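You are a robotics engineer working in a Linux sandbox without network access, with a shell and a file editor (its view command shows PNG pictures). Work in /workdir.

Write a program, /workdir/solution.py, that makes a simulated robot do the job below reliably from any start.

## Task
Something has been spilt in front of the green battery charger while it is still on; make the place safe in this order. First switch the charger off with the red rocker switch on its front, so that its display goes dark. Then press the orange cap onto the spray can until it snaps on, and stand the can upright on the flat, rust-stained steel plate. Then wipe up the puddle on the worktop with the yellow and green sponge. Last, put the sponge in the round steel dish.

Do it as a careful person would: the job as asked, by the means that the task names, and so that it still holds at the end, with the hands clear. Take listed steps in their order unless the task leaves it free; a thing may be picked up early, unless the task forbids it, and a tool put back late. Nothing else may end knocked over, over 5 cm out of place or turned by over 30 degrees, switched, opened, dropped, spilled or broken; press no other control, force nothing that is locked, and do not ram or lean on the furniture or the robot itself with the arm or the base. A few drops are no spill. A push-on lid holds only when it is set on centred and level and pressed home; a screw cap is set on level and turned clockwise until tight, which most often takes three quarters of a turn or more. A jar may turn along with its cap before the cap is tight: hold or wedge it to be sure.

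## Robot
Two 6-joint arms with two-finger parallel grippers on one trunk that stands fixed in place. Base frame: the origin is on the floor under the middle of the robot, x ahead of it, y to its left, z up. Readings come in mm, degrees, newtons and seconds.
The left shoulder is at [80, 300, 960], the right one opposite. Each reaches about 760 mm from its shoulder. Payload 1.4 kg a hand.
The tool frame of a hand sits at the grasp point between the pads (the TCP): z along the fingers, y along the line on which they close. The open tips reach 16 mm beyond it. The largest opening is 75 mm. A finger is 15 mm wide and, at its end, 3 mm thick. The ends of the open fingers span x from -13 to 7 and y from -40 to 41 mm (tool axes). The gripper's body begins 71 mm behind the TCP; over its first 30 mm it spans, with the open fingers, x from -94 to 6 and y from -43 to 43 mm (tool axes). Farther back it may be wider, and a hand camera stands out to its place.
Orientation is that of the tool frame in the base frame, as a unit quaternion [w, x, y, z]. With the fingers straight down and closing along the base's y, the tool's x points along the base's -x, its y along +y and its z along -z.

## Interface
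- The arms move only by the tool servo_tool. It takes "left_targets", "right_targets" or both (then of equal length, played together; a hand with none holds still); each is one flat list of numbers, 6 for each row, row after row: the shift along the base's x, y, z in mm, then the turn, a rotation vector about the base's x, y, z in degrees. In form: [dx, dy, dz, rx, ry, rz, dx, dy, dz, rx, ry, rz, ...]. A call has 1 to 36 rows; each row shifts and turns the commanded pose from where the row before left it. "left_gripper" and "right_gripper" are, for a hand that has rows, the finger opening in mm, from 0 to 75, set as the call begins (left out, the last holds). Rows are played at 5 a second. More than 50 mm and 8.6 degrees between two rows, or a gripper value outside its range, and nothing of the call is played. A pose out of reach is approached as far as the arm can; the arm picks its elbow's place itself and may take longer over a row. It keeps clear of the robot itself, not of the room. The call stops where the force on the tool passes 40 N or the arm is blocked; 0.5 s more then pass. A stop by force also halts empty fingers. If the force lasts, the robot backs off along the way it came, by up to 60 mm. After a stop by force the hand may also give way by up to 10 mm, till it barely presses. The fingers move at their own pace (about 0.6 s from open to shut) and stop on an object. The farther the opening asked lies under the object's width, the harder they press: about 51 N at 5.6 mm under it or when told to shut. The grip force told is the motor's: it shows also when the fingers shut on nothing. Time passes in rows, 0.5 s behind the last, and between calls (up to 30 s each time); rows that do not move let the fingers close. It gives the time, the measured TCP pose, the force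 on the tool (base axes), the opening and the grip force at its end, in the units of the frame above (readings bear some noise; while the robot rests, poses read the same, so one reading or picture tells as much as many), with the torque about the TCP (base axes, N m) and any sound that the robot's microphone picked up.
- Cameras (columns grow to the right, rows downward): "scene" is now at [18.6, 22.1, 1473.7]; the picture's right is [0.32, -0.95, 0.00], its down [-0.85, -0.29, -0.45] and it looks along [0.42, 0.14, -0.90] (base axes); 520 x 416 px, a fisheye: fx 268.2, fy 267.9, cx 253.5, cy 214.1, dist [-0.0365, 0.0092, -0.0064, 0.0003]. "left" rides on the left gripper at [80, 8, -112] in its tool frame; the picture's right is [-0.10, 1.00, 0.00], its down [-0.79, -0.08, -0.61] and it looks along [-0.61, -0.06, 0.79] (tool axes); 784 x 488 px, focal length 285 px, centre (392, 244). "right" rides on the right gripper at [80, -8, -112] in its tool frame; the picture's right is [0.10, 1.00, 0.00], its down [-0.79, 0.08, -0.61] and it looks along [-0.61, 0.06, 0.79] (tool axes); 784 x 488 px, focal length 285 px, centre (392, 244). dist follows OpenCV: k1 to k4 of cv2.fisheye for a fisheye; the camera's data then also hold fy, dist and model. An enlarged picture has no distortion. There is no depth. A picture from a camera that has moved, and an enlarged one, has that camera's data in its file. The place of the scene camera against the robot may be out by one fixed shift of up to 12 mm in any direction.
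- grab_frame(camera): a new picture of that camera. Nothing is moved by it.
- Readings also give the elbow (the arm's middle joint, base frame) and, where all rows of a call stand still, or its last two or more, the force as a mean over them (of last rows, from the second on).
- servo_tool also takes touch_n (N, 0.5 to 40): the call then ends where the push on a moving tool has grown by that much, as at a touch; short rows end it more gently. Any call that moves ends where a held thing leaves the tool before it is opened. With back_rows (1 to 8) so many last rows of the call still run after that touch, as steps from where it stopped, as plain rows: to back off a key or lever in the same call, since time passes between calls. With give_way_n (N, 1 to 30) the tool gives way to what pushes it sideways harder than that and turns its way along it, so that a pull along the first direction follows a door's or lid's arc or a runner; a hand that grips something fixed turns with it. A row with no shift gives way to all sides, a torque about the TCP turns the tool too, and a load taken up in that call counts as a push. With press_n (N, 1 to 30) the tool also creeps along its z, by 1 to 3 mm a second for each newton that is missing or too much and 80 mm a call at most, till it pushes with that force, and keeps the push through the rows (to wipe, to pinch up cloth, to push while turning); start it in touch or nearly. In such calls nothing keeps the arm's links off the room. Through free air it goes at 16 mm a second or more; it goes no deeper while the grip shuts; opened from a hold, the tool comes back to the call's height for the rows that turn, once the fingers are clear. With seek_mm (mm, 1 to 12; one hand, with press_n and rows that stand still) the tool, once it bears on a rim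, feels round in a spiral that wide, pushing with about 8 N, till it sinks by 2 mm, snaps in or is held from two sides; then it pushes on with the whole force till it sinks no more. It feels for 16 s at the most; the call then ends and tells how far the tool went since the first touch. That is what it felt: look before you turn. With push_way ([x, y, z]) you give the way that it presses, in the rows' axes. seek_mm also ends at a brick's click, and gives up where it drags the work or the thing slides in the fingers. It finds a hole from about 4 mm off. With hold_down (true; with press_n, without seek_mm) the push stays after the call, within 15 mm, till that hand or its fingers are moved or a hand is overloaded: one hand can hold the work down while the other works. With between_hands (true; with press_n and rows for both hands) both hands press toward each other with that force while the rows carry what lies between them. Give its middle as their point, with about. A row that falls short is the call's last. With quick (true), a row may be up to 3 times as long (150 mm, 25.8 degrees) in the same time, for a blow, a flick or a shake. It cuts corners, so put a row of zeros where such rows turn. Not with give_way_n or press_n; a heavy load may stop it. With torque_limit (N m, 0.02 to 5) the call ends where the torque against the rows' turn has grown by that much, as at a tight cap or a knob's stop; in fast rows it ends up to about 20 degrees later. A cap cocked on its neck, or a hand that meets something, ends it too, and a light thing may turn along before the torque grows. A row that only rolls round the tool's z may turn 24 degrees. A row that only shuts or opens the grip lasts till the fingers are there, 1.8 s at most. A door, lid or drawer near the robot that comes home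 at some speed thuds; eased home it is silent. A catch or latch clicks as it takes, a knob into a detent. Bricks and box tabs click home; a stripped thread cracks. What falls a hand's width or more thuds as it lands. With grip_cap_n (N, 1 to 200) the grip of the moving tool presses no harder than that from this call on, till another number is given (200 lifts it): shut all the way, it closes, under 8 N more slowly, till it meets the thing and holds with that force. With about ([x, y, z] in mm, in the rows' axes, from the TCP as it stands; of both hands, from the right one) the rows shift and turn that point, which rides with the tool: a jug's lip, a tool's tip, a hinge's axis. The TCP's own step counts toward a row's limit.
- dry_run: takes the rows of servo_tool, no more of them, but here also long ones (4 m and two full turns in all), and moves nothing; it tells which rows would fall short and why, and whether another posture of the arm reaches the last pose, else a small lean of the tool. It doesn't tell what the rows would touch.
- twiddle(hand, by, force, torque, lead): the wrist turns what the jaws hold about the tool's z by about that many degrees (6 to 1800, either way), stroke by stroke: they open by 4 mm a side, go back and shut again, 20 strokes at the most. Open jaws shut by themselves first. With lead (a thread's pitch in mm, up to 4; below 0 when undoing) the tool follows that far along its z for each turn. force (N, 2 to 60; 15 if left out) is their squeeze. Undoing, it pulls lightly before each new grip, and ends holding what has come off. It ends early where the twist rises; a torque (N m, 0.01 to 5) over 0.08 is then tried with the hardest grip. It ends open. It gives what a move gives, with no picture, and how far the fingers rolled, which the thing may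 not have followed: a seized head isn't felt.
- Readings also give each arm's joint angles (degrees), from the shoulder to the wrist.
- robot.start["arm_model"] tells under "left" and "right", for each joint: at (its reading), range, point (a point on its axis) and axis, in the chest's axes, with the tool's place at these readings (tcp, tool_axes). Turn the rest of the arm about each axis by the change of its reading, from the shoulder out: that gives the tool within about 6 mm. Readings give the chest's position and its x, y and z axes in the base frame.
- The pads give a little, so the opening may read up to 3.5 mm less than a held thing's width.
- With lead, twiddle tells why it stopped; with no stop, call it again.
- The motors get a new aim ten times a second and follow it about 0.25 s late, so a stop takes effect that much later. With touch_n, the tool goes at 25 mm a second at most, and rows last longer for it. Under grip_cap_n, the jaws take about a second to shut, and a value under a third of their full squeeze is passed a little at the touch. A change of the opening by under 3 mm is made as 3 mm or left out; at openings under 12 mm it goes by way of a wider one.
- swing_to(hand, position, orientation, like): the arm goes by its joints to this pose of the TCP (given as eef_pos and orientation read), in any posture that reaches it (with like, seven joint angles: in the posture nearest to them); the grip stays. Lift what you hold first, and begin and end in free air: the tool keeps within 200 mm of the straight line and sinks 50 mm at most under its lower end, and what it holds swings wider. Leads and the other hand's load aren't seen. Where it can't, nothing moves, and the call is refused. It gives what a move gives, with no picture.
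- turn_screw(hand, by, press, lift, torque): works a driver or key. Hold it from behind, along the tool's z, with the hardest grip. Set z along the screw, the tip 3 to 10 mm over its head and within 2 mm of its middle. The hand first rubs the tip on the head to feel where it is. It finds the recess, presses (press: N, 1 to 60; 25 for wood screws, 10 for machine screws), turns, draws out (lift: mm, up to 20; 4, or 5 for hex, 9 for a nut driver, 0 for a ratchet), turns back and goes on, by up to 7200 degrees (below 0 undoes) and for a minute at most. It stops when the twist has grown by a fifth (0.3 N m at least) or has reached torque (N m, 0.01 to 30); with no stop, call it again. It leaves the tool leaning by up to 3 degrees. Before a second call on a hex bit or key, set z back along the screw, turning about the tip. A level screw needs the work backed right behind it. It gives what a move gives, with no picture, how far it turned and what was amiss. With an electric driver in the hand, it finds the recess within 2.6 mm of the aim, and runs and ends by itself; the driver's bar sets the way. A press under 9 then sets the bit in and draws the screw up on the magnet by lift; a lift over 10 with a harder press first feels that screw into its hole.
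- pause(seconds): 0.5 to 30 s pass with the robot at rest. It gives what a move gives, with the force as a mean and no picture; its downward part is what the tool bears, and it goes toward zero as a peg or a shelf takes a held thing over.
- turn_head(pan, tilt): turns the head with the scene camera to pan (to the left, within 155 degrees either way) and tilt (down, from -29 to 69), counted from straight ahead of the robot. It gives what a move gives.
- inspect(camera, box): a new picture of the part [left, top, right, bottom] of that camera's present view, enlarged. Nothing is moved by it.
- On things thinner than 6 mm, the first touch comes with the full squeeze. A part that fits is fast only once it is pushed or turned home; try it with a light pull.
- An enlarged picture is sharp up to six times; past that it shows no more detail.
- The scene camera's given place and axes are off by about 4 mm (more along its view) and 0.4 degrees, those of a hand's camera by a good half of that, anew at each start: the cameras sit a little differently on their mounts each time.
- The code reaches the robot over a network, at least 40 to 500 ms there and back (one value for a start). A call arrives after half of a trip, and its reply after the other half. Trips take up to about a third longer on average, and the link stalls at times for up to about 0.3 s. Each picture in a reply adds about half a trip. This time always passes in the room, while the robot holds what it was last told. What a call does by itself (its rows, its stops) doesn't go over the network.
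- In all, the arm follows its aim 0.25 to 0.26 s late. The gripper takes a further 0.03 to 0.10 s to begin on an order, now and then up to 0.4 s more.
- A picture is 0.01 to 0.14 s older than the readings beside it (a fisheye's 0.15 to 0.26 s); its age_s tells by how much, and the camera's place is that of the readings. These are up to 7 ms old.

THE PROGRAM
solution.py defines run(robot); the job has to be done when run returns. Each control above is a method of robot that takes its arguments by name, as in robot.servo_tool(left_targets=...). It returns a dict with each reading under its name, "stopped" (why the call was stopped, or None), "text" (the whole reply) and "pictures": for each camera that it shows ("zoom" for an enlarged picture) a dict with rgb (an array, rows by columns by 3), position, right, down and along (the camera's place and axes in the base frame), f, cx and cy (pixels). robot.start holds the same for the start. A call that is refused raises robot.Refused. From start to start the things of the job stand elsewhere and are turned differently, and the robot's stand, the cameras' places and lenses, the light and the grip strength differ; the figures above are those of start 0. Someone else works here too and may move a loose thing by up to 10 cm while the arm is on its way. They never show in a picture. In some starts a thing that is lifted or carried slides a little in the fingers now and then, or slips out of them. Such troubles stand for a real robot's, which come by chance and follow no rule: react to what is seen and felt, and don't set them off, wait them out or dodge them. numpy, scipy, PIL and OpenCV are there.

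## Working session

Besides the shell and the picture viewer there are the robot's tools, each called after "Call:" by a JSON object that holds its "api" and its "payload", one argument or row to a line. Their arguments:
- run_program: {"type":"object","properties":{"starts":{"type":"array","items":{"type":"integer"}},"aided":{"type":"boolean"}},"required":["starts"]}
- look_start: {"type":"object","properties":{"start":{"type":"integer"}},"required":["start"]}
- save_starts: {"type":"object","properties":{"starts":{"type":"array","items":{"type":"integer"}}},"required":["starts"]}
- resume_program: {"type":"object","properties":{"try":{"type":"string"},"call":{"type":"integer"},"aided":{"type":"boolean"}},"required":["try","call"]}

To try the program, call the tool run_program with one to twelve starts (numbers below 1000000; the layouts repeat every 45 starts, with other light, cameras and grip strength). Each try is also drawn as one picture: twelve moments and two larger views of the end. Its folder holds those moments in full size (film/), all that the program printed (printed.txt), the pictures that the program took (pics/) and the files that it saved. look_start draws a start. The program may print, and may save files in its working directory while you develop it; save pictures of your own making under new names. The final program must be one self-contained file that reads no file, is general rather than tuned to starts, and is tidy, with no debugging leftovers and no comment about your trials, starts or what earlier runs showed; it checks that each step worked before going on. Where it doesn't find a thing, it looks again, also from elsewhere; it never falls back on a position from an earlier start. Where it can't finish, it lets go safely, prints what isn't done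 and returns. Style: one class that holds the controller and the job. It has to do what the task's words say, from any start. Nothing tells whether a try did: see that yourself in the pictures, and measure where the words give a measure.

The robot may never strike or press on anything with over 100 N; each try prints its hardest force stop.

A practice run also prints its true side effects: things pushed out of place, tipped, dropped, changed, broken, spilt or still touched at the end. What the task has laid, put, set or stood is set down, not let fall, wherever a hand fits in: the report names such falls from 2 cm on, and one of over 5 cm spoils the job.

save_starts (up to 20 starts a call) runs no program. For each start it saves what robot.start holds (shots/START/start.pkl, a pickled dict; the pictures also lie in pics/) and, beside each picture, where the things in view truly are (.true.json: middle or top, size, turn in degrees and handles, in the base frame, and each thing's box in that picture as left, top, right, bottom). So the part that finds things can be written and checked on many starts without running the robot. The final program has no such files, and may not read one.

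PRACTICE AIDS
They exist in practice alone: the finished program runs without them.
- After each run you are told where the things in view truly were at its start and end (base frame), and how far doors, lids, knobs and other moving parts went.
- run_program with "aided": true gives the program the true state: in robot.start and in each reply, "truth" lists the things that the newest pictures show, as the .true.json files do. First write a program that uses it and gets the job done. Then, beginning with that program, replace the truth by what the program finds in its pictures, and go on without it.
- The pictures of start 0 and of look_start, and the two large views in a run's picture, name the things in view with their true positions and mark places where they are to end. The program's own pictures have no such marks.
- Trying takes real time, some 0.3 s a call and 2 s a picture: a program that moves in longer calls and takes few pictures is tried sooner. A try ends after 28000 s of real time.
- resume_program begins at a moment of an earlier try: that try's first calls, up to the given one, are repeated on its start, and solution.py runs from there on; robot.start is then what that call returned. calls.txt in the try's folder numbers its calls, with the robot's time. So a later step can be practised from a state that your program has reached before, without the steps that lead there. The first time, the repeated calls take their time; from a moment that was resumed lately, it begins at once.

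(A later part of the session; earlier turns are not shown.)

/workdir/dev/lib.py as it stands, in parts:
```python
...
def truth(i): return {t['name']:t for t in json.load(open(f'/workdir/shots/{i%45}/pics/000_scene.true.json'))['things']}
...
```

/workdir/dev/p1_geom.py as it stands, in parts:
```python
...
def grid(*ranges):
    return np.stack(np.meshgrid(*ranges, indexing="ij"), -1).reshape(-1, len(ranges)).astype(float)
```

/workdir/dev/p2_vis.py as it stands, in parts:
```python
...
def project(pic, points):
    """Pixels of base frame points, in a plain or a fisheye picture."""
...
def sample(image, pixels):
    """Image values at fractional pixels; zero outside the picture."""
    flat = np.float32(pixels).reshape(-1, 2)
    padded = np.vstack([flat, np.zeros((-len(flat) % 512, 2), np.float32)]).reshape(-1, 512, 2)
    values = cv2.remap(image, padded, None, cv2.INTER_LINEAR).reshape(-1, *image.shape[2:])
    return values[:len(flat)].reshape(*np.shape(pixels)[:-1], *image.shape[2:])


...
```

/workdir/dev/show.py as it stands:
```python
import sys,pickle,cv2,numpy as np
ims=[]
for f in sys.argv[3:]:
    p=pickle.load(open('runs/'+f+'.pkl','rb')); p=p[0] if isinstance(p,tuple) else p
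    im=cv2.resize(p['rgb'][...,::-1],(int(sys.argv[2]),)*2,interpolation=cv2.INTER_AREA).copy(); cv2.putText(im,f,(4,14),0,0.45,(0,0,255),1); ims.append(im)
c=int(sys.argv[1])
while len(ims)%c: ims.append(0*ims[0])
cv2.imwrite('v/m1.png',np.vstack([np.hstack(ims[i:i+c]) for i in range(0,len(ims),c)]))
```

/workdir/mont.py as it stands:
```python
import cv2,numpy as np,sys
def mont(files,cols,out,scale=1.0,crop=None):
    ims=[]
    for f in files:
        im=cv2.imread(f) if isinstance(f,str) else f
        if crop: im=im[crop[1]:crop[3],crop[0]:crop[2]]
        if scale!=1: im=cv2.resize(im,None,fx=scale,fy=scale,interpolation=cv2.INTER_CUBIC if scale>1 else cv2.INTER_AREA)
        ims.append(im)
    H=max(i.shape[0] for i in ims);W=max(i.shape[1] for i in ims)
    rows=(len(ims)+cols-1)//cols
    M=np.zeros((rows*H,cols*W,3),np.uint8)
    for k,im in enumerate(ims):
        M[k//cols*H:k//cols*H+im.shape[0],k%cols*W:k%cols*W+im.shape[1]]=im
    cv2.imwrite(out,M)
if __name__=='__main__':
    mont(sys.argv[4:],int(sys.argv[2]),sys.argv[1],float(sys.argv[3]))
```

Call:
{"api": "run_program", "payload": {
  "starts": [126,127,128,129,130,131,132,133,134,135,136,137]
}}

```text
start 126: the program ran to its end; ended at 242 s after 184 calls; force stops 0; side effects: none; picture: runs/038_start126/film.png
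truly, at the start (base frame, mm): charger switch middle [619.0, 180.0, 979.0], turned to 12.0 degrees (shut -12.0, open 12.0); brake cleaner can middle [541.0, 259.0, 991.0], turned 98.0 degrees; steel plate middle [520.0, 365.0, 916.0], turned 0.0 degrees; sponge middle [462.0, -217.0, 926.0]; steel parts dish middle [610.0, -280.0, 931.0], turned -90.0 degrees; lid middle [500.0, 140.0, 933.0], turned -90.0 degrees; eighth drawer middle [610.0, -505.0, 757.0], slid to 0.0 (shut 0.0, open 420.0); battery charger middle [700.0, 240.0, 997.0], turned -90.0 degrees; seventh drawer middle [610.0, 49.0, 757.0], slid to 0.0 (shut 0.0, open 420.0); red charger lead middle [717.0, 187.0, 921.0]; socket case lid middle [571.0, 634.0, 920.0], turned to -0.0 degrees (shut 180.0, open 0.0); black charger lead middle [730.0, 236.0, 915.0]; sixth drawer middle [610.0, 580.0, 757.0], slid to 0.0 (shut 0.0, open 420.0)
truly, at the end (base frame, mm): charger switch middle [619.0, 180.0, 977.0], turned to -12.0 degrees (shut -12.0, open 12.0); brake cleaner can middle [523.0, 362.0, 1003.0], turned 112.0 degrees; steel plate middle [520.0, 365.0, 916.0], turned 0.0 degrees; sponge middle [612.0, -286.0, 940.0]; steel parts dish middle [610.0, -280.0, 931.0], turned -90.0 degrees; lid middle [523.0, 362.0, 1075.0], turned -61.0 degrees; socket case lid middle [571.0, 634.0, 920.0], turned to -0.0 degrees (shut 180.0, open 0.0)
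truly, parts that move: charger switch turns from -12 (shut) to 12 (open) degrees: 12 at the start, -12 to 12 on the way, -12 at the end; eighth drawer slides from 0 (shut) to 420 (open) mm: 0 at the start, 0 to 0 on the way, 0 at the end; seventh drawer slides from 0 (shut) to 420 (open) mm: 0 at the start, 0 to 0 on the way, 0 at the end; socket case lid turns from 180 (shut) to 0 (open) degrees: -0 at the start, -0 to -0 on the way, -0 at the end; sixth drawer slides from 0 (shut) to 420 (open) mm: 0 at the start, 0 to 0 on the way, 0 at the end; nail slides from 0 (shut) to 32 (open) mm: 0 at the start, 0 to 0 on the way, 0 at the end; air switch turns from -12 (shut) to 12 (open) degrees: -12 at the start, -12 to -12 on the way, -12 at the end; boost switch turns from -12 (shut) to 12 (open) degrees: -12 at the start, -12 to -12 on the way, -12 at the end
The job is done.

start 127: the program ran to its end; ended at 166 s after 152 calls; force stops 0; side effects: sponge was laid on the spill, not wiped over it; picture: runs/038_start127/film.png
truly, at the start (base frame, mm): charger switch middle [669.0, 180.0, 979.0], turned to 12.0 degrees (shut -12.0, open 12.0); brake cleaner can middle [586.0, 254.0, 991.0], turned -92.0 degrees; steel plate middle [553.0, 362.0, 916.0], turned 5.0 degrees; sponge middle [570.0, -177.0, 926.0]; steel parts dish middle [648.0, -359.0, 931.0], turned -161.0 degrees; lid middle [550.0, 140.0, 933.0], turned -90.0 degrees; eighth drawer middle [660.0, -505.0, 757.0], slid to 0.0 (shut 0.0, open 420.0); battery charger middle [750.0, 240.0, 997.0], turned -90.0 degrees; seventh drawer middle [660.0, 49.0, 757.0], slid to 0.0 (shut 0.0, open 420.0); red charger lead middle [767.0, 187.0, 921.0]; black charger lead middle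 [780.0, 236.0, 915.0]; socket case lid middle [621.0, 634.0, 920.0], turned to -0.0 degrees (shut 180.0, open 0.0); sixth drawer middle [660.0, 580.0, 757.0], slid to 0.0 (shut 0.0, open 420.0); air chuck middle [775.0, -492.0, 919.0], turned -180.0 degrees; 13 mm wrench middle [816.0, -160.0, 914.0], turned 10.0 degrees; black charger clamp middle [755.0, 33.0, 919.0], turned 180.0 degrees
truly, at the end (base frame, mm): charger switch middle [669.0, 180.0, 977.0], turned to -12.0 degrees (shut -12.0, open 12.0); brake cleaner can middle [585.0, 255.0, 991.0], turned -92.0 degrees; steel plate middle [553.0, 362.0, 916.0], turned 5.0 degrees; sponge middle [570.0, -177.0, 926.0]; steel parts dish middle [648.0, -359.0, 931.0], turned -161.0 degrees; lid middle [585.0, 255.0, 1063.0], turned -75.0 degrees
truly, parts that move: charger switch turns from -12 (shut) to 12 (open) degrees: 12 at the start, -12 to 12 on the way, -12 at the end; eighth drawer slides from 0 (shut) to 420 (open) mm: 0 at the start, 0 to 0 on the way, 0 at the end; seventh drawer slides from 0 (shut) to 420 (open) mm: 0 at the start, 0 to 0 on the way, 0 at the end; socket case lid turns from 180 (shut) to 0 (open) degrees: -0 at the start, -0 to -0 on the way, -0 at the end; sixth drawer slides from 0 (shut) to 420 (open) mm: 0 at the start, 0 to 0 on the way, 0 at the end; nail slides from 0 (shut) to 32 (open) mm: 0 at the start, 0 to 0 on the way, 0 at the end
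Trouble: the plate is not to be seen.
Trouble: the plate is not to be seen.
Trouble: the plate is not to be seen.
Trouble: the plate is not to be seen.
Trouble: the plate is not to be seen.
Not done: stand the can on the plate; wipe up the puddle; put the sponge in the dish.

start 128: the program ran to its end; ended at 254 s after 188 calls; force stops 0; side effects: none; picture: runs/038_start128/film.png
truly, at the start (base frame, mm): charger switch middle [669.0, 180.0, 979.0], turned to 12.0 degrees (shut -12.0, open 12.0); brake cleaner can middle [594.0, 240.0, 991.0], turned 81.0 degrees; steel plate middle [570.0, 373.0, 916.0], turned 4.0 degrees; sponge middle [503.0, -195.0, 926.0]; steel parts dish middle [639.0, -377.0, 931.0], turned 139.0 degrees; lid middle [550.0, 140.0, 933.0], turned -90.0 degrees; eighth drawer middle [660.0, -505.0, 757.0], slid to 0.0 (shut 0.0, open 420.0); battery charger middle [750.0, 240.0, 997.0], turned -90.0 degrees; seventh drawer middle [660.0, 49.0, 757.0], slid to 0.0 (shut 0.0, open 420.0); red charger lead middle [767.0, 187.0, 921.0]; black charger lead middle [780.0, 236.0, 915.0]; socket case lid middle [621.0, 634.0, 920.0], turned to -0.0 degrees (shut 180.0, open 0.0); sixth drawer middle [660.0, 580.0, 757.0], slid to 0.0 (shut 0.0, open 420.0); 13 mm wrench middle [816.0, -160.0, 914.0], turned 10.0 degrees; air hose middle [841.0, -325.0, 916.0]; black charger clamp middle [755.0, 33.0, 919.0], turned 180.0 degrees
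truly, at the end (base frame, mm): charger switch middle [669.0, 180.0, 977.0], turned to -12.0 degrees (shut -12.0, open 12.0); brake cleaner can middle [581.0, 379.0, 1003.0], turned 96.0 degrees; steel plate middle [570.0, 373.0, 916.0], turned 4.0 degrees; sponge middle [642.0, -365.0, 940.0]; steel parts dish middle [639.0, -377.0, 931.0], turned 139.0 degrees; lid middle [581.0, 379.0, 1075.0], turned -63.0 degrees
truly, parts that move: charger switch turns from -12 (shut) to 12 (open) degrees: 12 at the start, -12 to 12 on the way, -12 at the end; eighth drawer slides from 0 (shut) to 420 (open) mm: 0 at the start, 0 to 0 on the way, 0 at the end; seventh drawer slides from 0 (shut) to 420 (open) mm: 0 at the start, 0 to 0 on the way, 0 at the end; socket case lid turns from 180 (shut) to 0 (open) degrees: -0 at the start, -0 to -0 on the way, -0 at the end; sixth drawer slides from 0 (shut) to 420 (open) mm: 0 at the start, 0 to 0 on the way, 0 at the end; nail slides from 0 (shut) to 32 (open) mm: 0 at the start, 0 to 0 on the way, 0 at the end; air switch turns from -12 (shut) to 12 (open) degrees: -12 at the start, -12 to -12 on the way, -12 at the end; light button slides from 0 (shut) to 2 (open) mm: -0 at the start, -0 to -0 on the way, -0 at the end
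The job is done.

start 129: the program ran to its end; ended at 263 s after 191 calls; force stops 0; side effects: none; picture: runs/038_start129/film.png
truly, at the start (base frame, mm): charger switch middle [619.0, 130.0, 979.0], turned to 12.0 degrees (shut -12.0, open 12.0); brake cleaner can middle [545.0, 177.0, 991.0], turned -177.0 degrees; steel plate middle [520.0, 315.0, 916.0], turned 0.0 degrees; sponge middle [473.0, -359.0, 926.0]; steel parts dish middle [610.0, -330.0, 931.0], turned -90.0 degrees; lid middle [500.0, 90.0, 933.0], turned -90.0 degrees; socket case lid middle [571.0, 584.0, 920.0], turned to -0.0 degrees (shut 180.0, open 0.0); sixth drawer middle [610.0, 530.0, 757.0], slid to 0.0 (shut 0.0, open 420.0); eighth drawer middle [610.0, -555.0, 757.0], slid to 0.0 (shut 0.0, open 420.0); battery charger middle [700.0, 190.0, 997.0], turned -90.0 degrees; black charger lead middle [730.0, 186.0, 915.0]; red charger lead middle [717.0, 137.0, 921.0]; seventh drawer middle [610.0, -1.0, 757.0], slid to 0.0 (shut 0.0, open 420.0)
truly, at the end (base frame, mm): charger switch middle [619.0, 130.0, 977.0], turned to -11.9 degrees (shut -12.0, open 12.0); brake cleaner can middle [529.0, 322.0, 1003.0], turned -159.0 degrees; steel plate middle [520.0, 315.0, 916.0], turned 0.0 degrees; sponge middle [619.0, -331.0, 940.0]; steel parts dish middle [610.0, -330.0, 931.0], turned -90.0 degrees; lid middle [529.0, 322.0, 1075.0], turned -91.0 degrees; socket case lid middle [571.0, 584.0, 920.0], turned to -0.0 degrees (shut 180.0, open 0.0)
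truly, parts that move: charger switch turns from -12 (shut) to 12 (open) degrees: 12 at the start, -12 to 12 on the way, -11.9 at the end; socket case lid turns from 180 (shut) to 0 (open) degrees: -0 at the start, -0 to -0 on the way, -0 at the end; sixth drawer slides from 0 (shut) to 420 (open) mm: 0 at the start, 0 to 0 on the way, 0 at the end; eighth drawer slides from 0 (shut) to 420 (open) mm: 0 at the start, 0 to 0 on the way, 0 at the end; seventh drawer slides from 0 (shut) to 420 (open) mm: 0 at the start, 0 to 0 on the way, 0 at the end; nail slides from 0 (shut) to 32 (open) mm: 0 at the start, 0 to 0 on the way, 0 at the end; air switch turns from -12 (shut) to 12 (open) degrees: -12 at the start, -12 to -12 on the way, -12 at the end; boost switch turns from -12 (shut) to 12 (open) degrees: -12 at the start, -12 to -12 on the way, -12 at the end
The job is done.

start 130: the program ran to its end; ended at 312 s after 198 calls; force stops 0; side effects: none; picture: runs/038_start130/film.png
truly, at the start (base frame, mm): charger switch middle [719.0, 230.0, 979.0], turned to 12.0 degrees (shut -12.0, open 12.0); brake cleaner can middle [658.0, 299.0, 991.0], turned -8.0 degrees; steel plate middle [620.0, 415.0, 916.0], turned 0.0 degrees; sponge middle [570.0, -209.0, 926.0]; steel parts dish middle [711.0, -354.0, 931.0], turned -91.0 degrees; lid middle [600.0, 190.0, 933.0], turned -90.0 degrees; eighth drawer middle [710.0, -455.0, 757.0], slid to 0.0 (shut 0.0, open 420.0); seventh drawer middle [710.0, 99.0, 757.0], slid to 0.0 (shut 0.0, open 420.0); battery charger middle [800.0, 290.0, 997.0], turned -90.0 degrees; red charger lead middle [817.0, 237.0, 921.0]; black charger lead middle [830.0, 286.0, 915.0]
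truly, at the end (base frame, mm): charger switch middle [719.0, 230.0, 977.0], turned to -12.0 degrees (shut -12.0, open 12.0); brake cleaner can middle [623.0, 410.0, 1003.0], turned 1.0 degrees; steel plate middle [620.0, 415.0, 916.0], turned 0.0 degrees; sponge middle [708.0, -343.0, 940.0]; steel parts dish middle [711.0, -354.0, 931.0], turned -91.0 degrees; lid middle [623.0, 410.0, 1075.0], turned -71.0 degrees
truly, parts that move: charger switch turns from -12 (shut) to 12 (open) degrees: 12 at the start, -12 to 12 on the way, -12 at the end; eighth drawer slides from 0 (shut) to 420 (open) mm: 0 at the start, 0 to 0 on the way, 0 at the end; seventh drawer slides from 0 (shut) to 420 (open) mm: 0 at the start, 0 to 0 on the way, 0 at the end; socket case lid turns from 180 (shut) to 0 (open) degrees: -0 at the start, -0 to -0 on the way, -0 at the end; nail slides from 0 (shut) to 32 (open) mm: 0 at the start, 0 to 0 on the way, 0 at the end; sixth drawer slides from 0 (shut) to 420 (open) mm: 0 at the start, 0 to 0 on the way, 0 at the end; boost switch turns from -12 (shut) to 12 (open) degrees: -12 at the start, -12 to -12 on the way, -12 at the end; air switch turns from -12 (shut) to 12 (open) degrees: -12 at the start, -12 to -12 on the way, -12 at the end
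The job is done.

start 131: the program ran to its end; ended at 334 s after 223 calls; force stops 0; side effects: none; picture: runs/038_start131/film.png
truly, at the start (base frame, mm): charger switch middle [719.0, 180.0, 979.0], turned to 12.0 degrees (shut -12.0, open 12.0); brake cleaner can middle [615.0, 235.0, 991.0], turned -157.0 degrees; steel plate middle [620.0, 365.0, 916.0], turned 0.0 degrees; sponge middle [571.0, -195.0, 926.0]; steel parts dish middle [686.0, -347.0, 931.0], turned -4.0 degrees; lid middle [600.0, 140.0, 933.0], turned -90.0 degrees; eighth drawer middle [710.0, -505.0, 757.0], slid to 0.0 (shut 0.0, open 420.0); battery charger middle [800.0, 240.0, 997.0], turned -90.0 degrees; seventh drawer middle [710.0, 49.0, 757.0], slid to 0.0 (shut 0.0, open 420.0); socket case lid middle [671.0, 634.0, 920.0], turned to -0.0 degrees (shut 180.0, open 0.0); sixth drawer middle [710.0, 580.0, 757.0], slid to 0.0 (shut 0.0, open 420.0); red charger lead middle [817.0, 187.0, 921.0]; black charger lead middle [830.0, 236.0, 915.0]
truly, at the end (base frame, mm): charger switch middle [719.0, 180.0, 977.0], turned to -11.9 degrees (shut -12.0, open 12.0); brake cleaner can middle [626.0, 372.0, 1003.0], turned -145.0 degrees; steel plate middle [620.0, 365.0, 916.0], turned 0.0 degrees; sponge middle [690.0, -350.0, 940.0]; steel parts dish middle [686.0, -347.0, 931.0], turned -4.0 degrees; lid middle [626.0, 372.0, 1075.0], turned -110.0 degrees
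truly, parts that move: charger switch turns from -12 (shut) to 12 (open) degrees: 12 at the start, -12 to 12 on the way, -11.9 at the end; eighth drawer slides from 0 (shut) to 420 (open) mm: 0 at the start, 0 to 0 on the way, 0 at the end; seventh drawer slides from 0 (shut) to 420 (open) mm: 0 at the start, 0 to 0 on the way, 0 at the end; socket case lid turns from 180 (shut) to 0 (open) degrees: -0 at the start, -0 to -0 on the way, -0 at the end; sixth drawer slides from 0 (shut) to 420 (open) mm: 0 at the start, 0 to 0 on the way, 0 at the end; nail slides from 0 (shut) to 32 (open) mm: 0 at the start, 0 to 0 on the way, 0 at the end; boost switch turns from -12 (shut) to 12 (open) degrees: -12 at the start, -12 to -12 on the way, -12 at the end; air switch turns from -12 (shut) to 12 (open) degrees: -12 at the start, -12 to -12 on the way, -12 at the end
The job is done.

start 132: the program ran to its end; ended at 263 s after 186 calls; force stops 0; side effects: none; picture: runs/038_start132/film.png
truly, at the start (base frame, mm): charger switch middle [719.0, 180.0, 979.0], turned to 12.0 degrees (shut -12.0, open 12.0); brake cleaner can middle [585.0, 248.0, 991.0], turned -67.0 degrees; steel plate middle [620.0, 365.0, 916.0], turned 0.0 degrees; sponge middle [566.0, -246.0, 926.0]; steel parts dish middle [710.0, -280.0, 931.0], turned -90.0 degrees; lid middle [600.0, 140.0, 933.0], turned -90.0 degrees; eighth drawer middle [710.0, -505.0, 757.0], slid to 0.0 (shut 0.0, open 420.0); battery charger middle [800.0, 240.0, 997.0], turned -90.0 degrees; seventh drawer middle [710.0, 49.0, 757.0], slid to 0.0 (shut 0.0, open 420.0); socket case lid middle [671.0, 634.0, 920.0], turned to -0.0 degrees (shut 180.0, open 0.0); red charger lead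 middle [817.0, 187.0, 921.0]; sixth drawer middle [710.0, 580.0, 757.0], slid to 0.0 (shut 0.0, open 420.0)
truly, at the end (base frame, mm): charger switch middle [719.0, 180.0, 977.0], turned to -12.0 degrees (shut -12.0, open 12.0); brake cleaner can middle [624.0, 362.0, 1003.0], turned -56.0 degrees; steel plate middle [620.0, 365.0, 916.0], turned 0.0 degrees; sponge middle [715.0, -284.0, 940.0]; steel parts dish middle [710.0, -280.0, 931.0], turned -90.0 degrees; lid middle [624.0, 362.0, 1075.0], turned -94.0 degrees
truly, parts that move: charger switch turns from -12 (shut) to 12 (open) degrees: 12 at the start, -12 to 12 on the way, -12 at the end; eighth drawer slides from 0 (shut) to 420 (open) mm: 0 at the start, 0 to 0 on the way, 0 at the end; seventh drawer slides from 0 (shut) to 420 (open) mm: 0 at the start, 0 to 0 on the way, 0 at the end; socket case lid turns from 180 (shut) to 0 (open) degrees: -0 at the start, -0 to -0 on the way, -0 at the end; sixth drawer slides from 0 (shut) to 420 (open) mm: 0 at the start, 0 to 0 on the way, 0 at the end; nail slides from 0 (shut) to 32 (open) mm: 0 at the start, 0 to 0 on the way, 0 at the end; air switch turns from -12 (shut) to 12 (open) degrees: -12 at the start, -12 to -12 on the way, -12 at the end; boost switch turns from -12 (shut) to 12 (open) degrees: -12 at the start, -12 to -12 on the way, -12 at the end
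The job is done.

start 133: the program ran to its end; ended at 320 s after 221 calls; force stops 0; side effects: none; picture: runs/038_start133/film.png
truly, at the start (base frame, mm): charger switch middle [719.0, 180.0, 979.0], turned to 12.0 degrees (shut -12.0, open 12.0); brake cleaner can middle [561.0, 261.0, 991.0], turned -5.0 degrees; steel plate middle [620.0, 365.0, 916.0], turned 0.0 degrees; sponge middle [545.0, -323.0, 926.0]; steel parts dish middle [714.0, -304.0, 931.0], turned -169.0 degrees; lid middle [600.0, 140.0, 933.0], turned -90.0 degrees; eighth drawer middle [710.0, -505.0, 757.0], slid to 0.0 (shut 0.0, open 420.0)
truly, at the end (base frame, mm): charger switch middle [719.0, 180.0, 977.0], turned to -12.0 degrees (shut -12.0, open 12.0); brake cleaner can middle [632.0, 368.0, 1003.0], turned 8.0 degrees; steel plate middle [620.0, 365.0, 916.0], turned 0.0 degrees; sponge middle [718.0, -306.0, 940.0]; steel parts dish middle [714.0, -304.0, 931.0], turned -169.0 degrees; lid middle [632.0, 368.0, 1075.0], turned -83.0 degrees
truly, parts that move: charger switch turns from -12 (shut) to 12 (open) degrees: 12 at the start, -12 to 12 on the way, -12 at the end; eighth drawer slides from 0 (shut) to 420 (open) mm: 0 at the start, 0 to 0 on the way, 0 at the end; seventh drawer slides from 0 (shut) to 420 (open) mm: 0 at the start, 0 to 0 on the way, 0 at the end; socket case lid turns from 180 (shut) to 0 (open) degrees: -0 at the start, -0 to -0 on the way, -0 at the end; sixth drawer slides from 0 (shut) to 420 (open) mm: 0 at the start, 0 to 0 on the way, 0 at the end; nail slides from 0 (shut) to 32 (open) mm: 0 at the start, 0 to 0 on the way, 0 at the end; air switch turns from -12 (shut) to 12 (open) degrees: -12 at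 the start, -12 to -12 on the way, -12 at the end; boost switch turns from -12 (shut) to 12 (open) degrees: -12 at the start, -12 to -12 on the way, -12 at the end
The job is done.

start 134: the program ran to its end; ended at 305 s after 188 calls; force stops 0; side effects: none; picture: runs/038_start134/film.png
truly, at the start (base frame, mm): charger switch middle [719.0, 180.0, 979.0], turned to 12.0 degrees (shut -12.0, open 12.0); brake cleaner can middle [561.0, 252.0, 991.0], turned 83.0 degrees; steel plate middle [620.0, 365.0, 916.0], turned 0.0 degrees; sponge middle [551.0, -305.0, 926.0]; steel parts dish middle [710.0, -280.0, 931.0], turned -90.0 degrees; lid middle [600.0, 140.0, 933.0], turned -90.0 degrees; seventh drawer middle [710.0, 49.0, 757.0], slid to 0.0 (shut 0.0, open 420.0); eighth drawer middle [710.0, -505.0, 757.0], slid to 0.0 (shut 0.0, open 420.0); battery charger middle [800.0, 240.0, 997.0], turned -90.0 degrees; red charger lead middle [817.0, 187.0, 921.0]; black charger lead middle [830.0, 236.0, 915.0]
truly, at the end (base frame, mm): charger switch middle [719.0, 180.0, 977.0], turned to -12.0 degrees (shut -12.0, open 12.0); brake cleaner can middle [624.0, 369.0, 1003.0], turned 95.0 degrees; steel plate middle [620.0, 365.0, 916.0], turned 0.0 degrees; sponge middle [717.0, -274.0, 940.0]; steel parts dish middle [710.0, -280.0, 931.0], turned -90.0 degrees; lid middle [624.0, 369.0, 1075.0], turned -96.0 degrees
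truly, parts that move: charger switch turns from -12 (shut) to 12 (open) degrees: 12 at the start, -12 to 12 on the way, -12 at the end; seventh drawer slides from 0 (shut) to 420 (open) mm: 0 at the start, 0 to 0 on the way, 0 at the end; eighth drawer slides from 0 (shut) to 420 (open) mm: 0 at the start, 0 to 0 on the way, 0 at the end; socket case lid turns from 180 (shut) to 0 (open) degrees: -0 at the start, -0 to -0 on the way, -0 at the end; sixth drawer slides from 0 (shut) to 420 (open) mm: 0 at the start, 0 to 0 on the way, 0 at the end; nail slides from 0 (shut) to 32 (open) mm: 0 at the start, 0 to 0 on the way, 0 at the end; air switch turns from -12 (shut) to 12 (open) degrees: -12 at the start, -12 to -12 on the way, -12 at the end; boost switch turns from -12 (shut) to 12 (open) degrees: -12 at the start, -12 to -12 on the way, -12 at the end
The job is done.

start 135: the program ran to its end; ended at 250 s after 186 calls; force stops 0; side effects: none; picture: runs/038_start135/film.png
truly, at the start (base frame, mm): charger switch middle [669.0, 180.0, 979.0], turned to 12.0 degrees (shut -12.0, open 12.0); brake cleaner can middle [546.0, 249.0, 991.0], turned -34.0 degrees; steel plate middle [570.0, 365.0, 916.0], turned 0.0 degrees; sponge middle [512.0, -203.0, 926.0]; steel parts dish middle [664.0, -301.0, 931.0], turned -100.0 degrees; lid middle [550.0, 140.0, 933.0], turned -90.0 degrees; eighth drawer middle [660.0, -505.0, 757.0], slid to 0.0 (shut 0.0, open 420.0)
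truly, at the end (base frame, mm): charger switch middle [669.0, 180.0, 977.0], turned to -12.0 degrees (shut -12.0, open 12.0); brake cleaner can middle [574.0, 366.0, 1003.0], turned -23.0 degrees; steel plate middle [570.0, 365.0, 916.0], turned 0.0 degrees; sponge middle [666.0, -304.0, 940.0]; steel parts dish middle [664.0, -301.0, 931.0], turned -100.0 degrees; lid middle [574.0, 366.0, 1075.0], turned -91.0 degrees; socket case lid middle [621.0, 634.0, 920.0], turned to -0.0 degrees (shut 180.0, open 0.0)
truly, parts that move: charger switch turns from -12 (shut) to 12 (open) degrees: 12 at the start, -12 to 12 on the way, -12 at the end; eighth drawer slides from 0 (shut) to 420 (open) mm: 0 at the start, 0 to 0 on the way, 0 at the end; socket case lid turns from 180 (shut) to 0 (open) degrees: -0 at the start, -0 to -0 on the way, -0 at the end; seventh drawer slides from 0 (shut) to 420 (open) mm: 0 at the start, 0 to 0 on the way, 0 at the end; nail slides from 0 (shut) to 32 (open) mm: 0 at the start, 0 to 0 on the way, 0 at the end; sixth drawer slides from 0 (shut) to 420 (open) mm: 0 at the start, 0 to 0 on the way, 0 at the end; boost switch turns from -12 (shut) to 12 (open) degrees: -12 at the start, -12 to -12 on the way, -12 at the end; test button slides from 0 (shut) to 2 (open) mm: -0 at the start, -0 to -0 on the way, -0 at the end
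The job is done.

start 136: the program ran to its end; ended at 266 s after 190 calls; force stops 0; side effects: none; picture: runs/038_start136/film.png
truly, at the start (base frame, mm): charger switch middle [669.0, 180.0, 979.0], turned to 12.0 degrees (shut -12.0, open 12.0); brake cleaner can middle [560.0, 242.0, 991.0], turned 26.0 degrees; steel plate middle [540.0, 380.0, 916.0], turned -1.0 degrees; sponge middle [510.0, -319.0, 926.0]; steel parts dish middle [660.0, -280.0, 931.0], turned -90.0 degrees; lid middle [550.0, 140.0, 933.0], turned -90.0 degrees; battery charger middle [750.0, 240.0, 997.0], turned -90.0 degrees; seventh drawer middle [660.0, 49.0, 757.0], slid to 0.0 (shut 0.0, open 420.0); red charger lead middle [767.0, 187.0, 921.0]; black charger lead middle [780.0, 236.0, 915.0]; socket case lid middle [621.0, 634.0, 920.0], turned to -0.0 degrees (shut 180.0, open 0.0); sixth drawer middle [660.0, 580.0, 757.0], slid to 0.0 (shut 0.0, open 420.0); eighth drawer middle [660.0, -505.0, 757.0], slid to 0.0 (shut 0.0, open 420.0); black charger clamp middle [755.0, 33.0, 919.0], turned 180.0 degrees
truly, at the end (base frame, mm): charger switch middle [669.0, 180.0, 977.0], turned to -12.0 degrees (shut -12.0, open 12.0); brake cleaner can middle [546.0, 383.0, 1003.0], turned 40.0 degrees; steel plate middle [540.0, 380.0, 916.0], turned -2.0 degrees; sponge middle [668.0, -279.0, 940.0]; steel parts dish middle [660.0, -280.0, 931.0], turned -90.0 degrees; lid middle [546.0, 383.0, 1075.0], turned -88.0 degrees; socket case lid middle [621.0, 634.0, 920.0], turned to -0.0 degrees (shut 180.0, open 0.0)
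truly, parts that move: charger switch turns from -12 (shut) to 12 (open) degrees: 12 at the start, -12 to 12 on the way, -12 at the end; seventh drawer slides from 0 (shut) to 420 (open) mm: 0 at the start, 0 to 0 on the way, 0 at the end; socket case lid turns from 180 (shut) to 0 (open) degrees: -0 at the start, -0 to -0 on the way, -0 at the end; sixth drawer slides from 0 (shut) to 420 (open) mm: 0 at the start, 0 to 0 on the way, 0 at the end; eighth drawer slides from 0 (shut) to 420 (open) mm: 0 at the start, 0 to 0 on the way, 0 at the end; nail slides from 0 (shut) to 32 (open) mm: 0 at the start, 0 to 0 on the way, 0 at the end; light button slides from 0 (shut) to 2 (open) mm: -0 at the start, -0 to -0 on the way, -0 at the end; test button slides from 0 (shut) to 2 (open) mm: -0 at the start, -0 to -0 on the way, -0 at the end
The job is done.

start 137: the program ran to its end; ended at 258 s after 190 calls; force stops 0; side effects: none; picture: runs/038_start137/film.png
truly, at the start (base frame, mm): charger switch middle [719.0, 180.0, 979.0], turned to 12.0 degrees (shut -12.0, open 12.0); brake cleaner can middle [656.0, 230.0, 991.0], turned -66.0 degrees; steel plate middle [620.0, 365.0, 916.0], turned 0.0 degrees; sponge middle [565.0, -226.0, 926.0]; steel parts dish middle [642.0, -363.0, 931.0], turned 170.0 degrees; lid middle [600.0, 140.0, 933.0], turned -90.0 degrees; eighth drawer middle [710.0, -505.0, 757.0], slid to 0.0 (shut 0.0, open 420.0); battery charger middle [800.0, 240.0, 997.0], turned -90.0 degrees; seventh drawer middle [710.0, 49.0, 757.0], slid to 0.0 (shut 0.0, open 420.0); socket case lid middle [671.0, 634.0, 920.0], turned to -0.0 degrees (shut 180.0, open 0.0); red charger lead middle [817.0, 187.0, 921.0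]; black charger lead middle [830.0, 236.0, 915.0]; sixth drawer middle [710.0, 580.0, 757.0], slid to 0.0 (shut 0.0, open 420.0)
truly, at the end (base frame, mm): charger switch middle [719.0, 180.0, 977.0], turned to -12.0 degrees (shut -12.0, open 12.0); brake cleaner can middle [620.0, 371.0, 1003.0], turned -53.0 degrees; steel plate middle [620.0, 365.0, 916.0], turned 0.0 degrees; sponge middle [647.0, -365.0, 940.0]; steel parts dish middle [642.0, -363.0, 931.0], turned 170.0 degrees; lid middle [620.0, 371.0, 1075.0], turned -72.0 degrees
truly, parts that move: charger switch turns from -12 (shut) to 12 (open) degrees: 12 at the start, -12 to 12 on the way, -12 at the end; eighth drawer slides from 0 (shut) to 420 (open) mm: 0 at the start, 0 to 0 on the way, 0 at the end; seventh drawer slides from 0 (shut) to 420 (open) mm: 0 at the start, 0 to 0 on the way, 0 at the end; socket case lid turns from 180 (shut) to 0 (open) degrees: -0 at the start, -0 to -0 on the way, -0 at the end; sixth drawer slides from 0 (shut) to 420 (open) mm: 0 at the start, 0 to 0 on the way, 0 at the end; nail slides from 0 (shut) to 32 (open) mm: 0 at the start, 0 to 0 on the way, 0 at the end; test button slides from 0 (shut) to 2 (open) mm: -0 at the start, -0 to -0 on the way, -0 at the end; light button slides from 0 (shut) to 2 (open) mm: -0 at the start, -0 to -0 on the way, -0 at the end
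The job is done.
```

```bash
cd /workdir && grep -n "SURVEY\|STEP" runs/038_start127/log.txt | cut -c1-220; python3 dev/show.py 3 520 038_start127/sc02 038_start127/sc30 038_start127/sc33 038_start127/sc36 038_start127/sc39 038_start128/sc30; cat dev/lib.py
```

```text
1:STEP unfold
4:STEP switch_off
5:SURVEY sc03 472.0 cap [561.2 143.4] 0; sponge [580.2 -174.6] 180; charger [762.3 244.1] -1; can [599. 257.6] -0; dish [658.5 -356.5] 0;
23:STEP cap_can
24:SURVEY sc12 472.0 cap [561.1 143.4] 0; sponge [580.1 -174.5] 180; charger [762.2 244.] -1; can [598.8 257.4] -0; dish [658.5 -356.5] 0;
58:SURVEY sc28 472.0 sponge [580.2 -174.6] 180; charger [760.5 243.8] -1; capped can [592.2 256.6] 0; dish [658.5 -358.] 0;
59:STEP stand_can
60:SURVEY sc37 472.0 sponge [583.6 -176.5] -180; charger [759.1 245.4] -1; capped can [592.2 256.5] 0; dish [663. -361.] 0;
62:STEP regroup
65:STEP stand_can
66:SURVEY sc46 472.0 sponge [580. -174.5] 180; charger [759.1 245.6] -1; capped can [592.3 256.6] 0; dish [663. -361.] 0;
68:STEP regroup
71:STEP stand_can
72:SURVEY sc55 472.0 sponge [582.6 -177.5] -0; charger [759. 245.4] -1; capped can [592.3 256.6] 0; dish [663. -361.] 0;
74:STEP regroup
77:STEP stand_can
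78:SURVEY sc64 472.0 sponge [578.3 -172.1] -180; charger [759.1 245.5] -1; capped can [592.3 256.6] 0; dish [663. -361.] 0;
80:STEP regroup
83:STEP stand_can
84:SURVEY sc73 472.0 sponge [580.2 -174.5] 180; charger [759.3 245.6] -1; capped can [592.3 256.6] 0; dish [663. -361.] 0;
86:STEP regroup
89:STEP let_go
import sys,json,pickle,glob,os
sys.path.insert(0,'/workdir')
from mont import mont
for f in ('p0_head','p1_geom','p2_vis','p3_shapes','p4_arm','p5_find'): exec(open(f'/workdir/dev/{f}.py').read())
np.set_printoptions(precision=1,suppress=True,linewidth=170)
def truth(i): return {t['name']:t for t in json.load(open(f'/workdir/shots/{i%45}/pics/000_scene.true.json'))['things']}
def foot(T,n): return np.r_[T[n]['centre'][:2],910.0]
def sponge_yaw(t):
    c=np.array(t['corners'])[:,:2]; e=[c[1]-c[0],c[2]-c[1]]; e.sort(key=np.linalg.norm); return heading(e[1])
def draw(im,pic,parts,col=(0,255,0)):
    for P,N,c in parts:
        for u in project(pic,P): cv2.circle(im,(int(u[0]*16),int(u[1]*16)),10,col,-1,cv2.LINE_AA,4)
def tiltv(ax): return turn_between(np.eye(3),swing(UP,ax[:,2]))[:2]
```

View /workdir/v/m1.png

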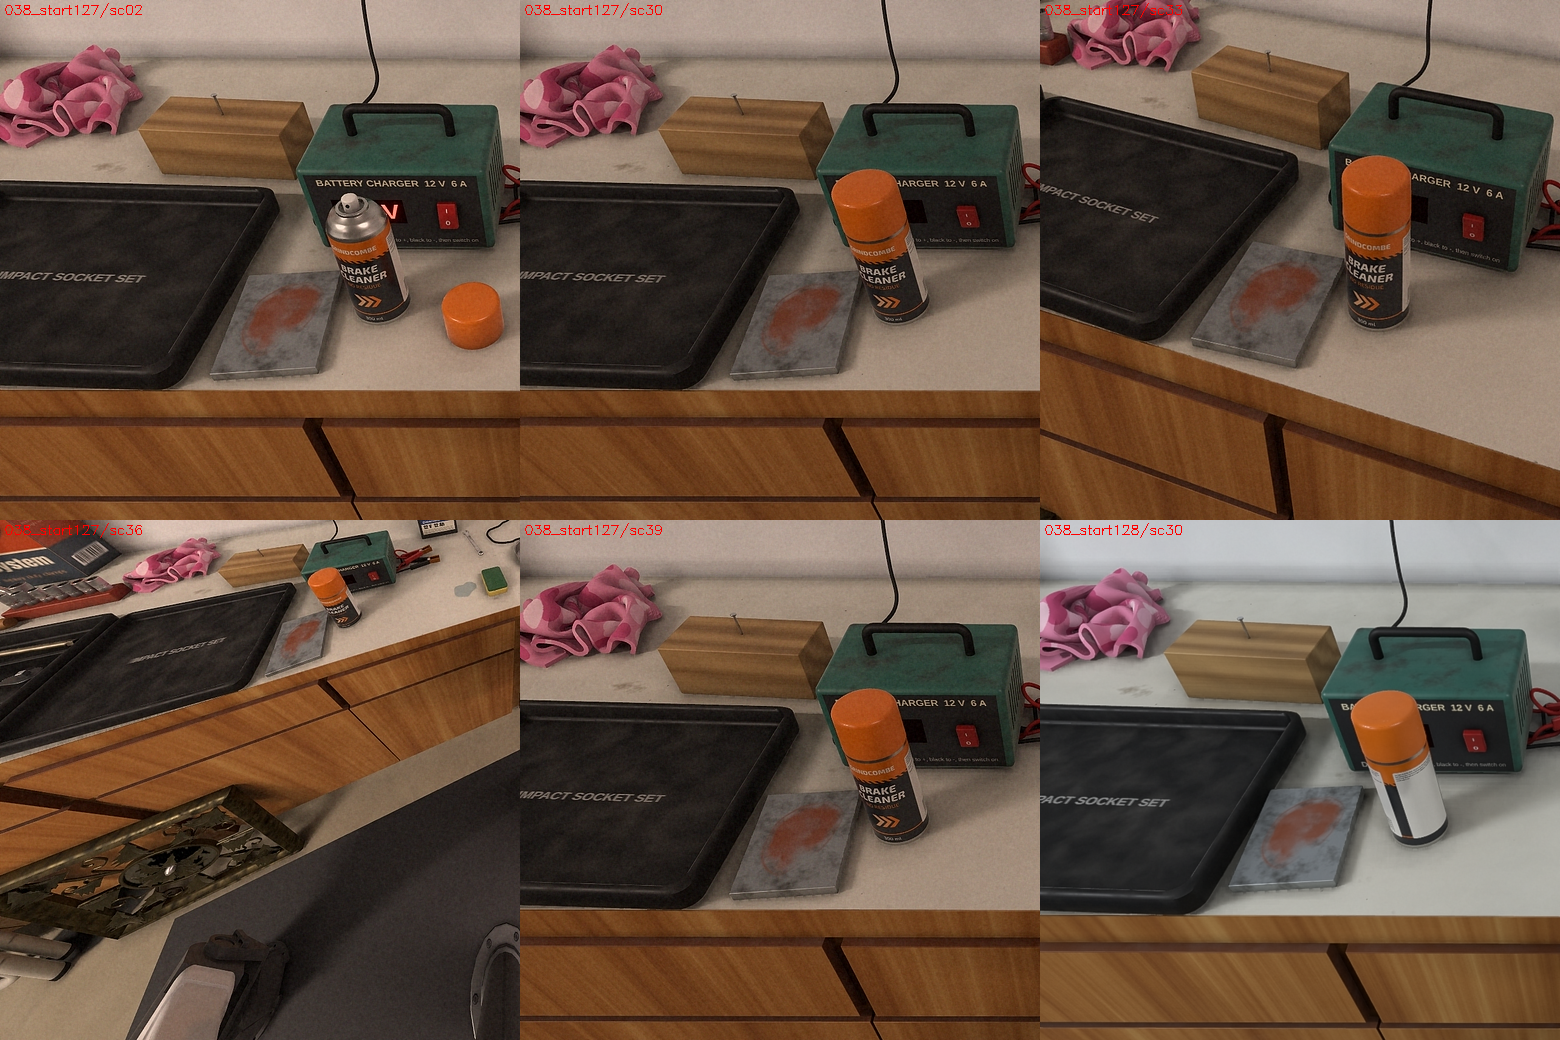

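```bash
cd /workdir && cat > dev/an42.py <<'E'
exec(open('dev/lib.py').read())
rows=[]
for d in sorted(glob.glob('runs/03[1-9]_start*')+glob.glob('runs/028_start*')):
    try: p=pickle.load(open(d+'/sc01.pkl','rb'))
    except OSError: continue
    im=cv2.GaussianBlur(np.float32(p['rgb'])/255,(0,0),0.9); T=truth(int(d.split('start')[1])); sw=np.array(T['charger switch']['centre'])
    P=sw*[1,1,0]+[0,0,910]+grid(np.arange(-190,-140,5),np.arange(-200,-100,5),[0])
    w=np.median(sample(im,project(p,P)),0)
    out=[]
    for k in (1,2,3):
        p=pickle.load(open(d+f'/sc0{k}.pkl','rb')); im=cv2.GaussianBlur(np.float32(p['rgb'])/255,(0,0),0.9)
        top,bot=im.max(2),im.min(2); pale=(top-bot<0.2*top)&(top>0.35)&(top<0.97); wh=np.median(im[pale],0) if pale.any() else np.ones(3)
        out+=[pale.mean(),np.log(wh[0]/wh[2])-np.log(w[0]/w[2])]
    rows.append((np.log(w[0]/w[2]),np.log(w[1]/np.sqrt(w[0]*w[2])),w.max(),*out,d))
rows.sort()
np.set_printoptions(precision=2)
for r in rows[:6]+rows[-14:]: print(np.array(r[:-1]),r[-1])
a=np.array([r[:3] for r in rows]); print(len(a),a.mean(0),a.std(0),a.min(0),a.max(0))
E
python3 dev/an42.py
```

```text
[-0.06  0.03  0.68  0.52  0.    0.34 -0.01  0.54  0.  ] runs/034_start101
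[-0.06  0.03  0.59  0.52  0.    0.35 -0.01  0.53 -0.  ] runs/035_start31
[-0.06  0.03  0.59  0.52  0.    0.35 -0.01  0.53 -0.  ] runs/032_start31
[-0.06  0.03  0.59  0.52  0.    0.35 -0.01  0.53 -0.  ] runs/033_start31
[-0.03  0.04  0.47  0.55 -0.    0.37 -0.02  0.54 -0.01] runs/034_start100
[-0.02  0.03  0.6   0.43  0.01  0.29 -0.01  0.46  0.01] runs/038_start132
[ 0.11  0.01  0.72  0.54  0.    0.37 -0.01  0.55 -0.01] runs/033_start45
[ 0.12  0.01  0.67  0.54  0.    0.35 -0.02  0.53 -0.01] runs/038_start136
[ 0.12  0.02  0.65  0.48  0.01  0.29 -0.01  0.48  0.  ] runs/033_start44
[ 0.12  0.03  0.67  0.46  0.01  0.29 -0.01  0.48  0.01] runs/038_start133
[ 0.13  0.02  0.61  0.44  0.01  0.3  -0.01  0.45  0.  ] runs/036_start125
[ 0.13  0.03  0.65  0.52  0.    0.35 -0.02  0.53 -0.  ] runs/036_start122
[ 0.13  0.03  0.6   0.53  0.01  0.34 -0.02  0.51  0.  ] runs/033_start46
[ 0.13  0.01  0.56  0.59  0.    0.38 -0.02  0.58 -0.01] runs/028_start18
[ 0.13  0.05  0.67  0.46  0.01  0.3  -0.01  0.48 -0.  ] runs/031_start27
[ 0.14  0.02  0.71  0.46  0.    0.31 -0.01  0.48 -0.  ] runs/034_start111
[ 0.15  0.01  0.68  0.52  0.    0.34 -0.01  0.53 -0.  ] runs/028_start19
[ 0.24 -0.02  0.7   0.09 -0.06  0.18 -0.07  0.09 -0.07] runs/035_start110
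[ 0.24 -0.02  0.7   0.09 -0.06  0.18 -0.07  0.09 -0.07] runs/034_start110
[ 0.27 -0.    0.62  0.05 -0.06  0.13 -0.07  0.06 -0.06] runs/038_start127
98 [0.07 0.02 0.63] [0.06 0.01 0.06] [-0.06 -0.02  0.47] [0.27 0.06 0.75]
```

Call:
{"api": "save_starts", "payload": {
  "starts": [2000,2001,2002,2003,2004,2005,2006,2007,2008,2009,2010,2011,2012,2013,2014,2015,2016,2017,2018,2019]
}}

```text
shots/2000: start.pkl, pics/000_scene.true.json, pics/000_right.true.json, pics/000_left.true.json
shots/2001: start.pkl, pics/000_scene.true.json, pics/000_right.true.json, pics/000_left.true.json
shots/2002: start.pkl, pics/000_scene.true.json, pics/000_right.true.json, pics/000_left.true.json
shots/2003: start.pkl, pics/000_scene.true.json, pics/000_right.true.json, pics/000_left.true.json
shots/2004: start.pkl, pics/000_scene.true.json, pics/000_right.true.json, pics/000_left.true.json
shots/2005: start.pkl, pics/000_scene.true.json, pics/000_right.true.json, pics/000_left.true.json
shots/2006: start.pkl, pics/000_scene.true.json, pics/000_right.true.json, pics/000_left.true.json
shots/2007: start.pkl, pics/000_scene.true.json, pics/000_right.true.json, pics/000_left.true.json
shots/2008: start.pkl, pics/000_scene.true.json, pics/000_right.true.json, pics/000_left.true.json
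shots/2009: start.pkl, pics/000_scene.true.json, pics/000_right.true.json, pics/000_left.true.json
shots/2010: start.pkl, pics/000_scene.true.json, pics/000_right.true.json, pics/000_left.true.json
shots/2011: start.pkl, pics/000_scene.true.json, pics/000_right.true.json, pics/000_left.true.json
shots/2012: start.pkl, pics/000_scene.true.json, pics/000_right.true.json, pics/000_left.true.json
shots/2013: start.pkl, pics/000_scene.true.json, pics/000_right.true.json, pics/000_left.true.json
shots/2014: start.pkl, pics/000_scene.true.json, pics/000_right.true.json, pics/000_left.true.json
shots/2015: start.pkl, pics/000_scene.true.json, pics/000_right.true.json, pics/000_left.true.json
shots/2016: start.pkl, pics/000_scene.true.json, pics/000_right.true.json, pics/000_left.true.json
shots/2017: start.pkl, pics/000_scene.true.json, pics/000_right.true.json, pics/000_left.true.json
shots/2018: start.pkl, pics/000_scene.true.json, pics/000_right.true.json, pics/000_left.true.json
shots/2019: start.pkl, pics/000_scene.true.json, pics/000_right.true.json, pics/000_left.true.json
```

Call:
{"api": "save_starts", "payload": {
  "starts": [2020,2021,2022,2023,2024,2025,2026,2027,2028,2029,2030,2031,2032,2033,2034,2035,2036,2037,2038,2039]
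}}

```text
shots/2020: start.pkl, pics/000_scene.true.json, pics/000_right.true.json, pics/000_left.true.json
shots/2021: start.pkl, pics/000_scene.true.json, pics/000_right.true.json, pics/000_left.true.json
shots/2022: start.pkl, pics/000_scene.true.json, pics/000_right.true.json, pics/000_left.true.json
shots/2023: start.pkl, pics/000_scene.true.json, pics/000_right.true.json, pics/000_left.true.json
shots/2024: start.pkl, pics/000_scene.true.json, pics/000_right.true.json, pics/000_left.true.json
shots/2025: start.pkl, pics/000_scene.true.json, pics/000_right.true.json, pics/000_left.true.json
shots/2026: start.pkl, pics/000_scene.true.json, pics/000_right.true.json, pics/000_left.true.json
shots/2027: start.pkl, pics/000_scene.true.json, pics/000_right.true.json, pics/000_left.true.json
shots/2028: start.pkl, pics/000_scene.true.json, pics/000_right.true.json, pics/000_left.true.json
shots/2029: start.pkl, pics/000_scene.true.json, pics/000_right.true.json, pics/000_left.true.json
shots/2030: start.pkl, pics/000_scene.true.json, pics/000_right.true.json, pics/000_left.true.json
shots/2031: start.pkl, pics/000_scene.true.json, pics/000_right.true.json, pics/000_left.true.json
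shots/2032: start.pkl, pics/000_scene.true.json, pics/000_right.true.json, pics/000_left.true.json
shots/2033: start.pkl, pics/000_scene.true.json, pics/000_right.true.json, pics/000_left.true.json
shots/2034: start.pkl, pics/000_scene.true.json, pics/000_right.true.json, pics/000_left.true.json
shots/2035: start.pkl, pics/000_scene.true.json, pics/000_right.true.json, pics/000_left.true.json
shots/2036: start.pkl, pics/000_scene.true.json, pics/000_right.true.json, pics/000_left.true.json
shots/2037: start.pkl, pics/000_scene.true.json, pics/000_right.true.json, pics/000_left.true.json
shots/2038: start.pkl, pics/000_scene.true.json, pics/000_right.true.json, pics/000_left.true.json
shots/2039: start.pkl, pics/000_scene.true.json, pics/000_right.true.json, pics/000_left.true.json
```

Call:
{"api": "save_starts", "payload": {
  "starts": [2040,2041,2042,2043,2044,2045,2046,2047,2048,2049,2050,2051,2052,2053,2054,2055,2056,2057,2058,2059]
}}

```text
shots/2040: start.pkl, pics/000_scene.true.json, pics/000_right.true.json, pics/000_left.true.json
shots/2041: start.pkl, pics/000_scene.true.json, pics/000_right.true.json, pics/000_left.true.json
shots/2042: start.pkl, pics/000_scene.true.json, pics/000_right.true.json, pics/000_left.true.json
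shots/2043: start.pkl, pics/000_scene.true.json, pics/000_right.true.json, pics/000_left.true.json
shots/2044: start.pkl, pics/000_scene.true.json, pics/000_right.true.json, pics/000_left.true.json
shots/2045: start.pkl, pics/000_scene.true.json, pics/000_right.true.json, pics/000_left.true.json
shots/2046: start.pkl, pics/000_scene.true.json, pics/000_right.true.json, pics/000_left.true.json
shots/2047: start.pkl, pics/000_scene.true.json, pics/000_right.true.json, pics/000_left.true.json
shots/2048: start.pkl, pics/000_scene.true.json, pics/000_right.true.json, pics/000_left.true.json
shots/2049: start.pkl, pics/000_scene.true.json, pics/000_right.true.json, pics/000_left.true.json
shots/2050: start.pkl, pics/000_scene.true.json, pics/000_right.true.json, pics/000_left.true.json
shots/2051: start.pkl, pics/000_scene.true.json, pics/000_right.true.json, pics/000_left.true.json
shots/2052: start.pkl, pics/000_scene.true.json, pics/000_right.true.json, pics/000_left.true.json
shots/2053: start.pkl, pics/000_scene.true.json, pics/000_right.true.json, pics/000_left.true.json
shots/2054: start.pkl, pics/000_scene.true.json, pics/000_right.true.json, pics/000_left.true.json
shots/2055: start.pkl, pics/000_scene.true.json, pics/000_right.true.json, pics/000_left.true.json
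shots/2056: start.pkl, pics/000_scene.true.json, pics/000_right.true.json, pics/000_left.true.json
shots/2057: start.pkl, pics/000_scene.true.json, pics/000_right.true.json, pics/000_left.true.json
shots/2058: start.pkl, pics/000_scene.true.json, pics/000_right.true.json, pics/000_left.true.json
shots/2059: start.pkl, pics/000_scene.true.json, pics/000_right.true.json, pics/000_left.true.json
```

Call:
{"api": "save_starts", "payload": {
  "starts": [2060,2061,2062,2063,2064,2065,2066,2067,2068,2069,2070,2071,2072,2073,2074,2075,2076,2077,2078,2079]
}}

```text
shots/2060: start.pkl, pics/000_scene.true.json, pics/000_right.true.json, pics/000_left.true.json
shots/2061: start.pkl, pics/000_scene.true.json, pics/000_right.true.json, pics/000_left.true.json
shots/2062: start.pkl, pics/000_scene.true.json, pics/000_right.true.json, pics/000_left.true.json
shots/2063: start.pkl, pics/000_scene.true.json, pics/000_right.true.json, pics/000_left.true.json
shots/2064: start.pkl, pics/000_scene.true.json, pics/000_right.true.json, pics/000_left.true.json
shots/2065: start.pkl, pics/000_scene.true.json, pics/000_right.true.json, pics/000_left.true.json
shots/2066: start.pkl, pics/000_scene.true.json, pics/000_right.true.json, pics/000_left.true.json
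shots/2067: start.pkl, pics/000_scene.true.json, pics/000_right.true.json, pics/000_left.true.json
shots/2068: start.pkl, pics/000_scene.true.json, pics/000_right.true.json, pics/000_left.true.json
shots/2069: start.pkl, pics/000_scene.true.json, pics/000_right.true.json, pics/000_left.true.json
shots/2070: start.pkl, pics/000_scene.true.json, pics/000_right.true.json, pics/000_left.true.json
shots/2071: start.pkl, pics/000_scene.true.json, pics/000_right.true.json, pics/000_left.true.json
shots/2072: start.pkl, pics/000_scene.true.json, pics/000_right.true.json, pics/000_left.true.json
shots/2073: start.pkl, pics/000_scene.true.json, pics/000_right.true.json, pics/000_left.true.json
shots/2074: start.pkl, pics/000_scene.true.json, pics/000_right.true.json, pics/000_left.true.json
shots/2075: start.pkl, pics/000_scene.true.json, pics/000_right.true.json, pics/000_left.true.json
shots/2076: start.pkl, pics/000_scene.true.json, pics/000_right.true.json, pics/000_left.true.json
shots/2077: start.pkl, pics/000_scene.true.json, pics/000_right.true.json, pics/000_left.true.json
shots/2078: start.pkl, pics/000_scene.true.json, pics/000_right.true.json, pics/000_left.true.json
shots/2079: start.pkl, pics/000_scene.true.json, pics/000_right.true.json, pics/000_left.true.json
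```

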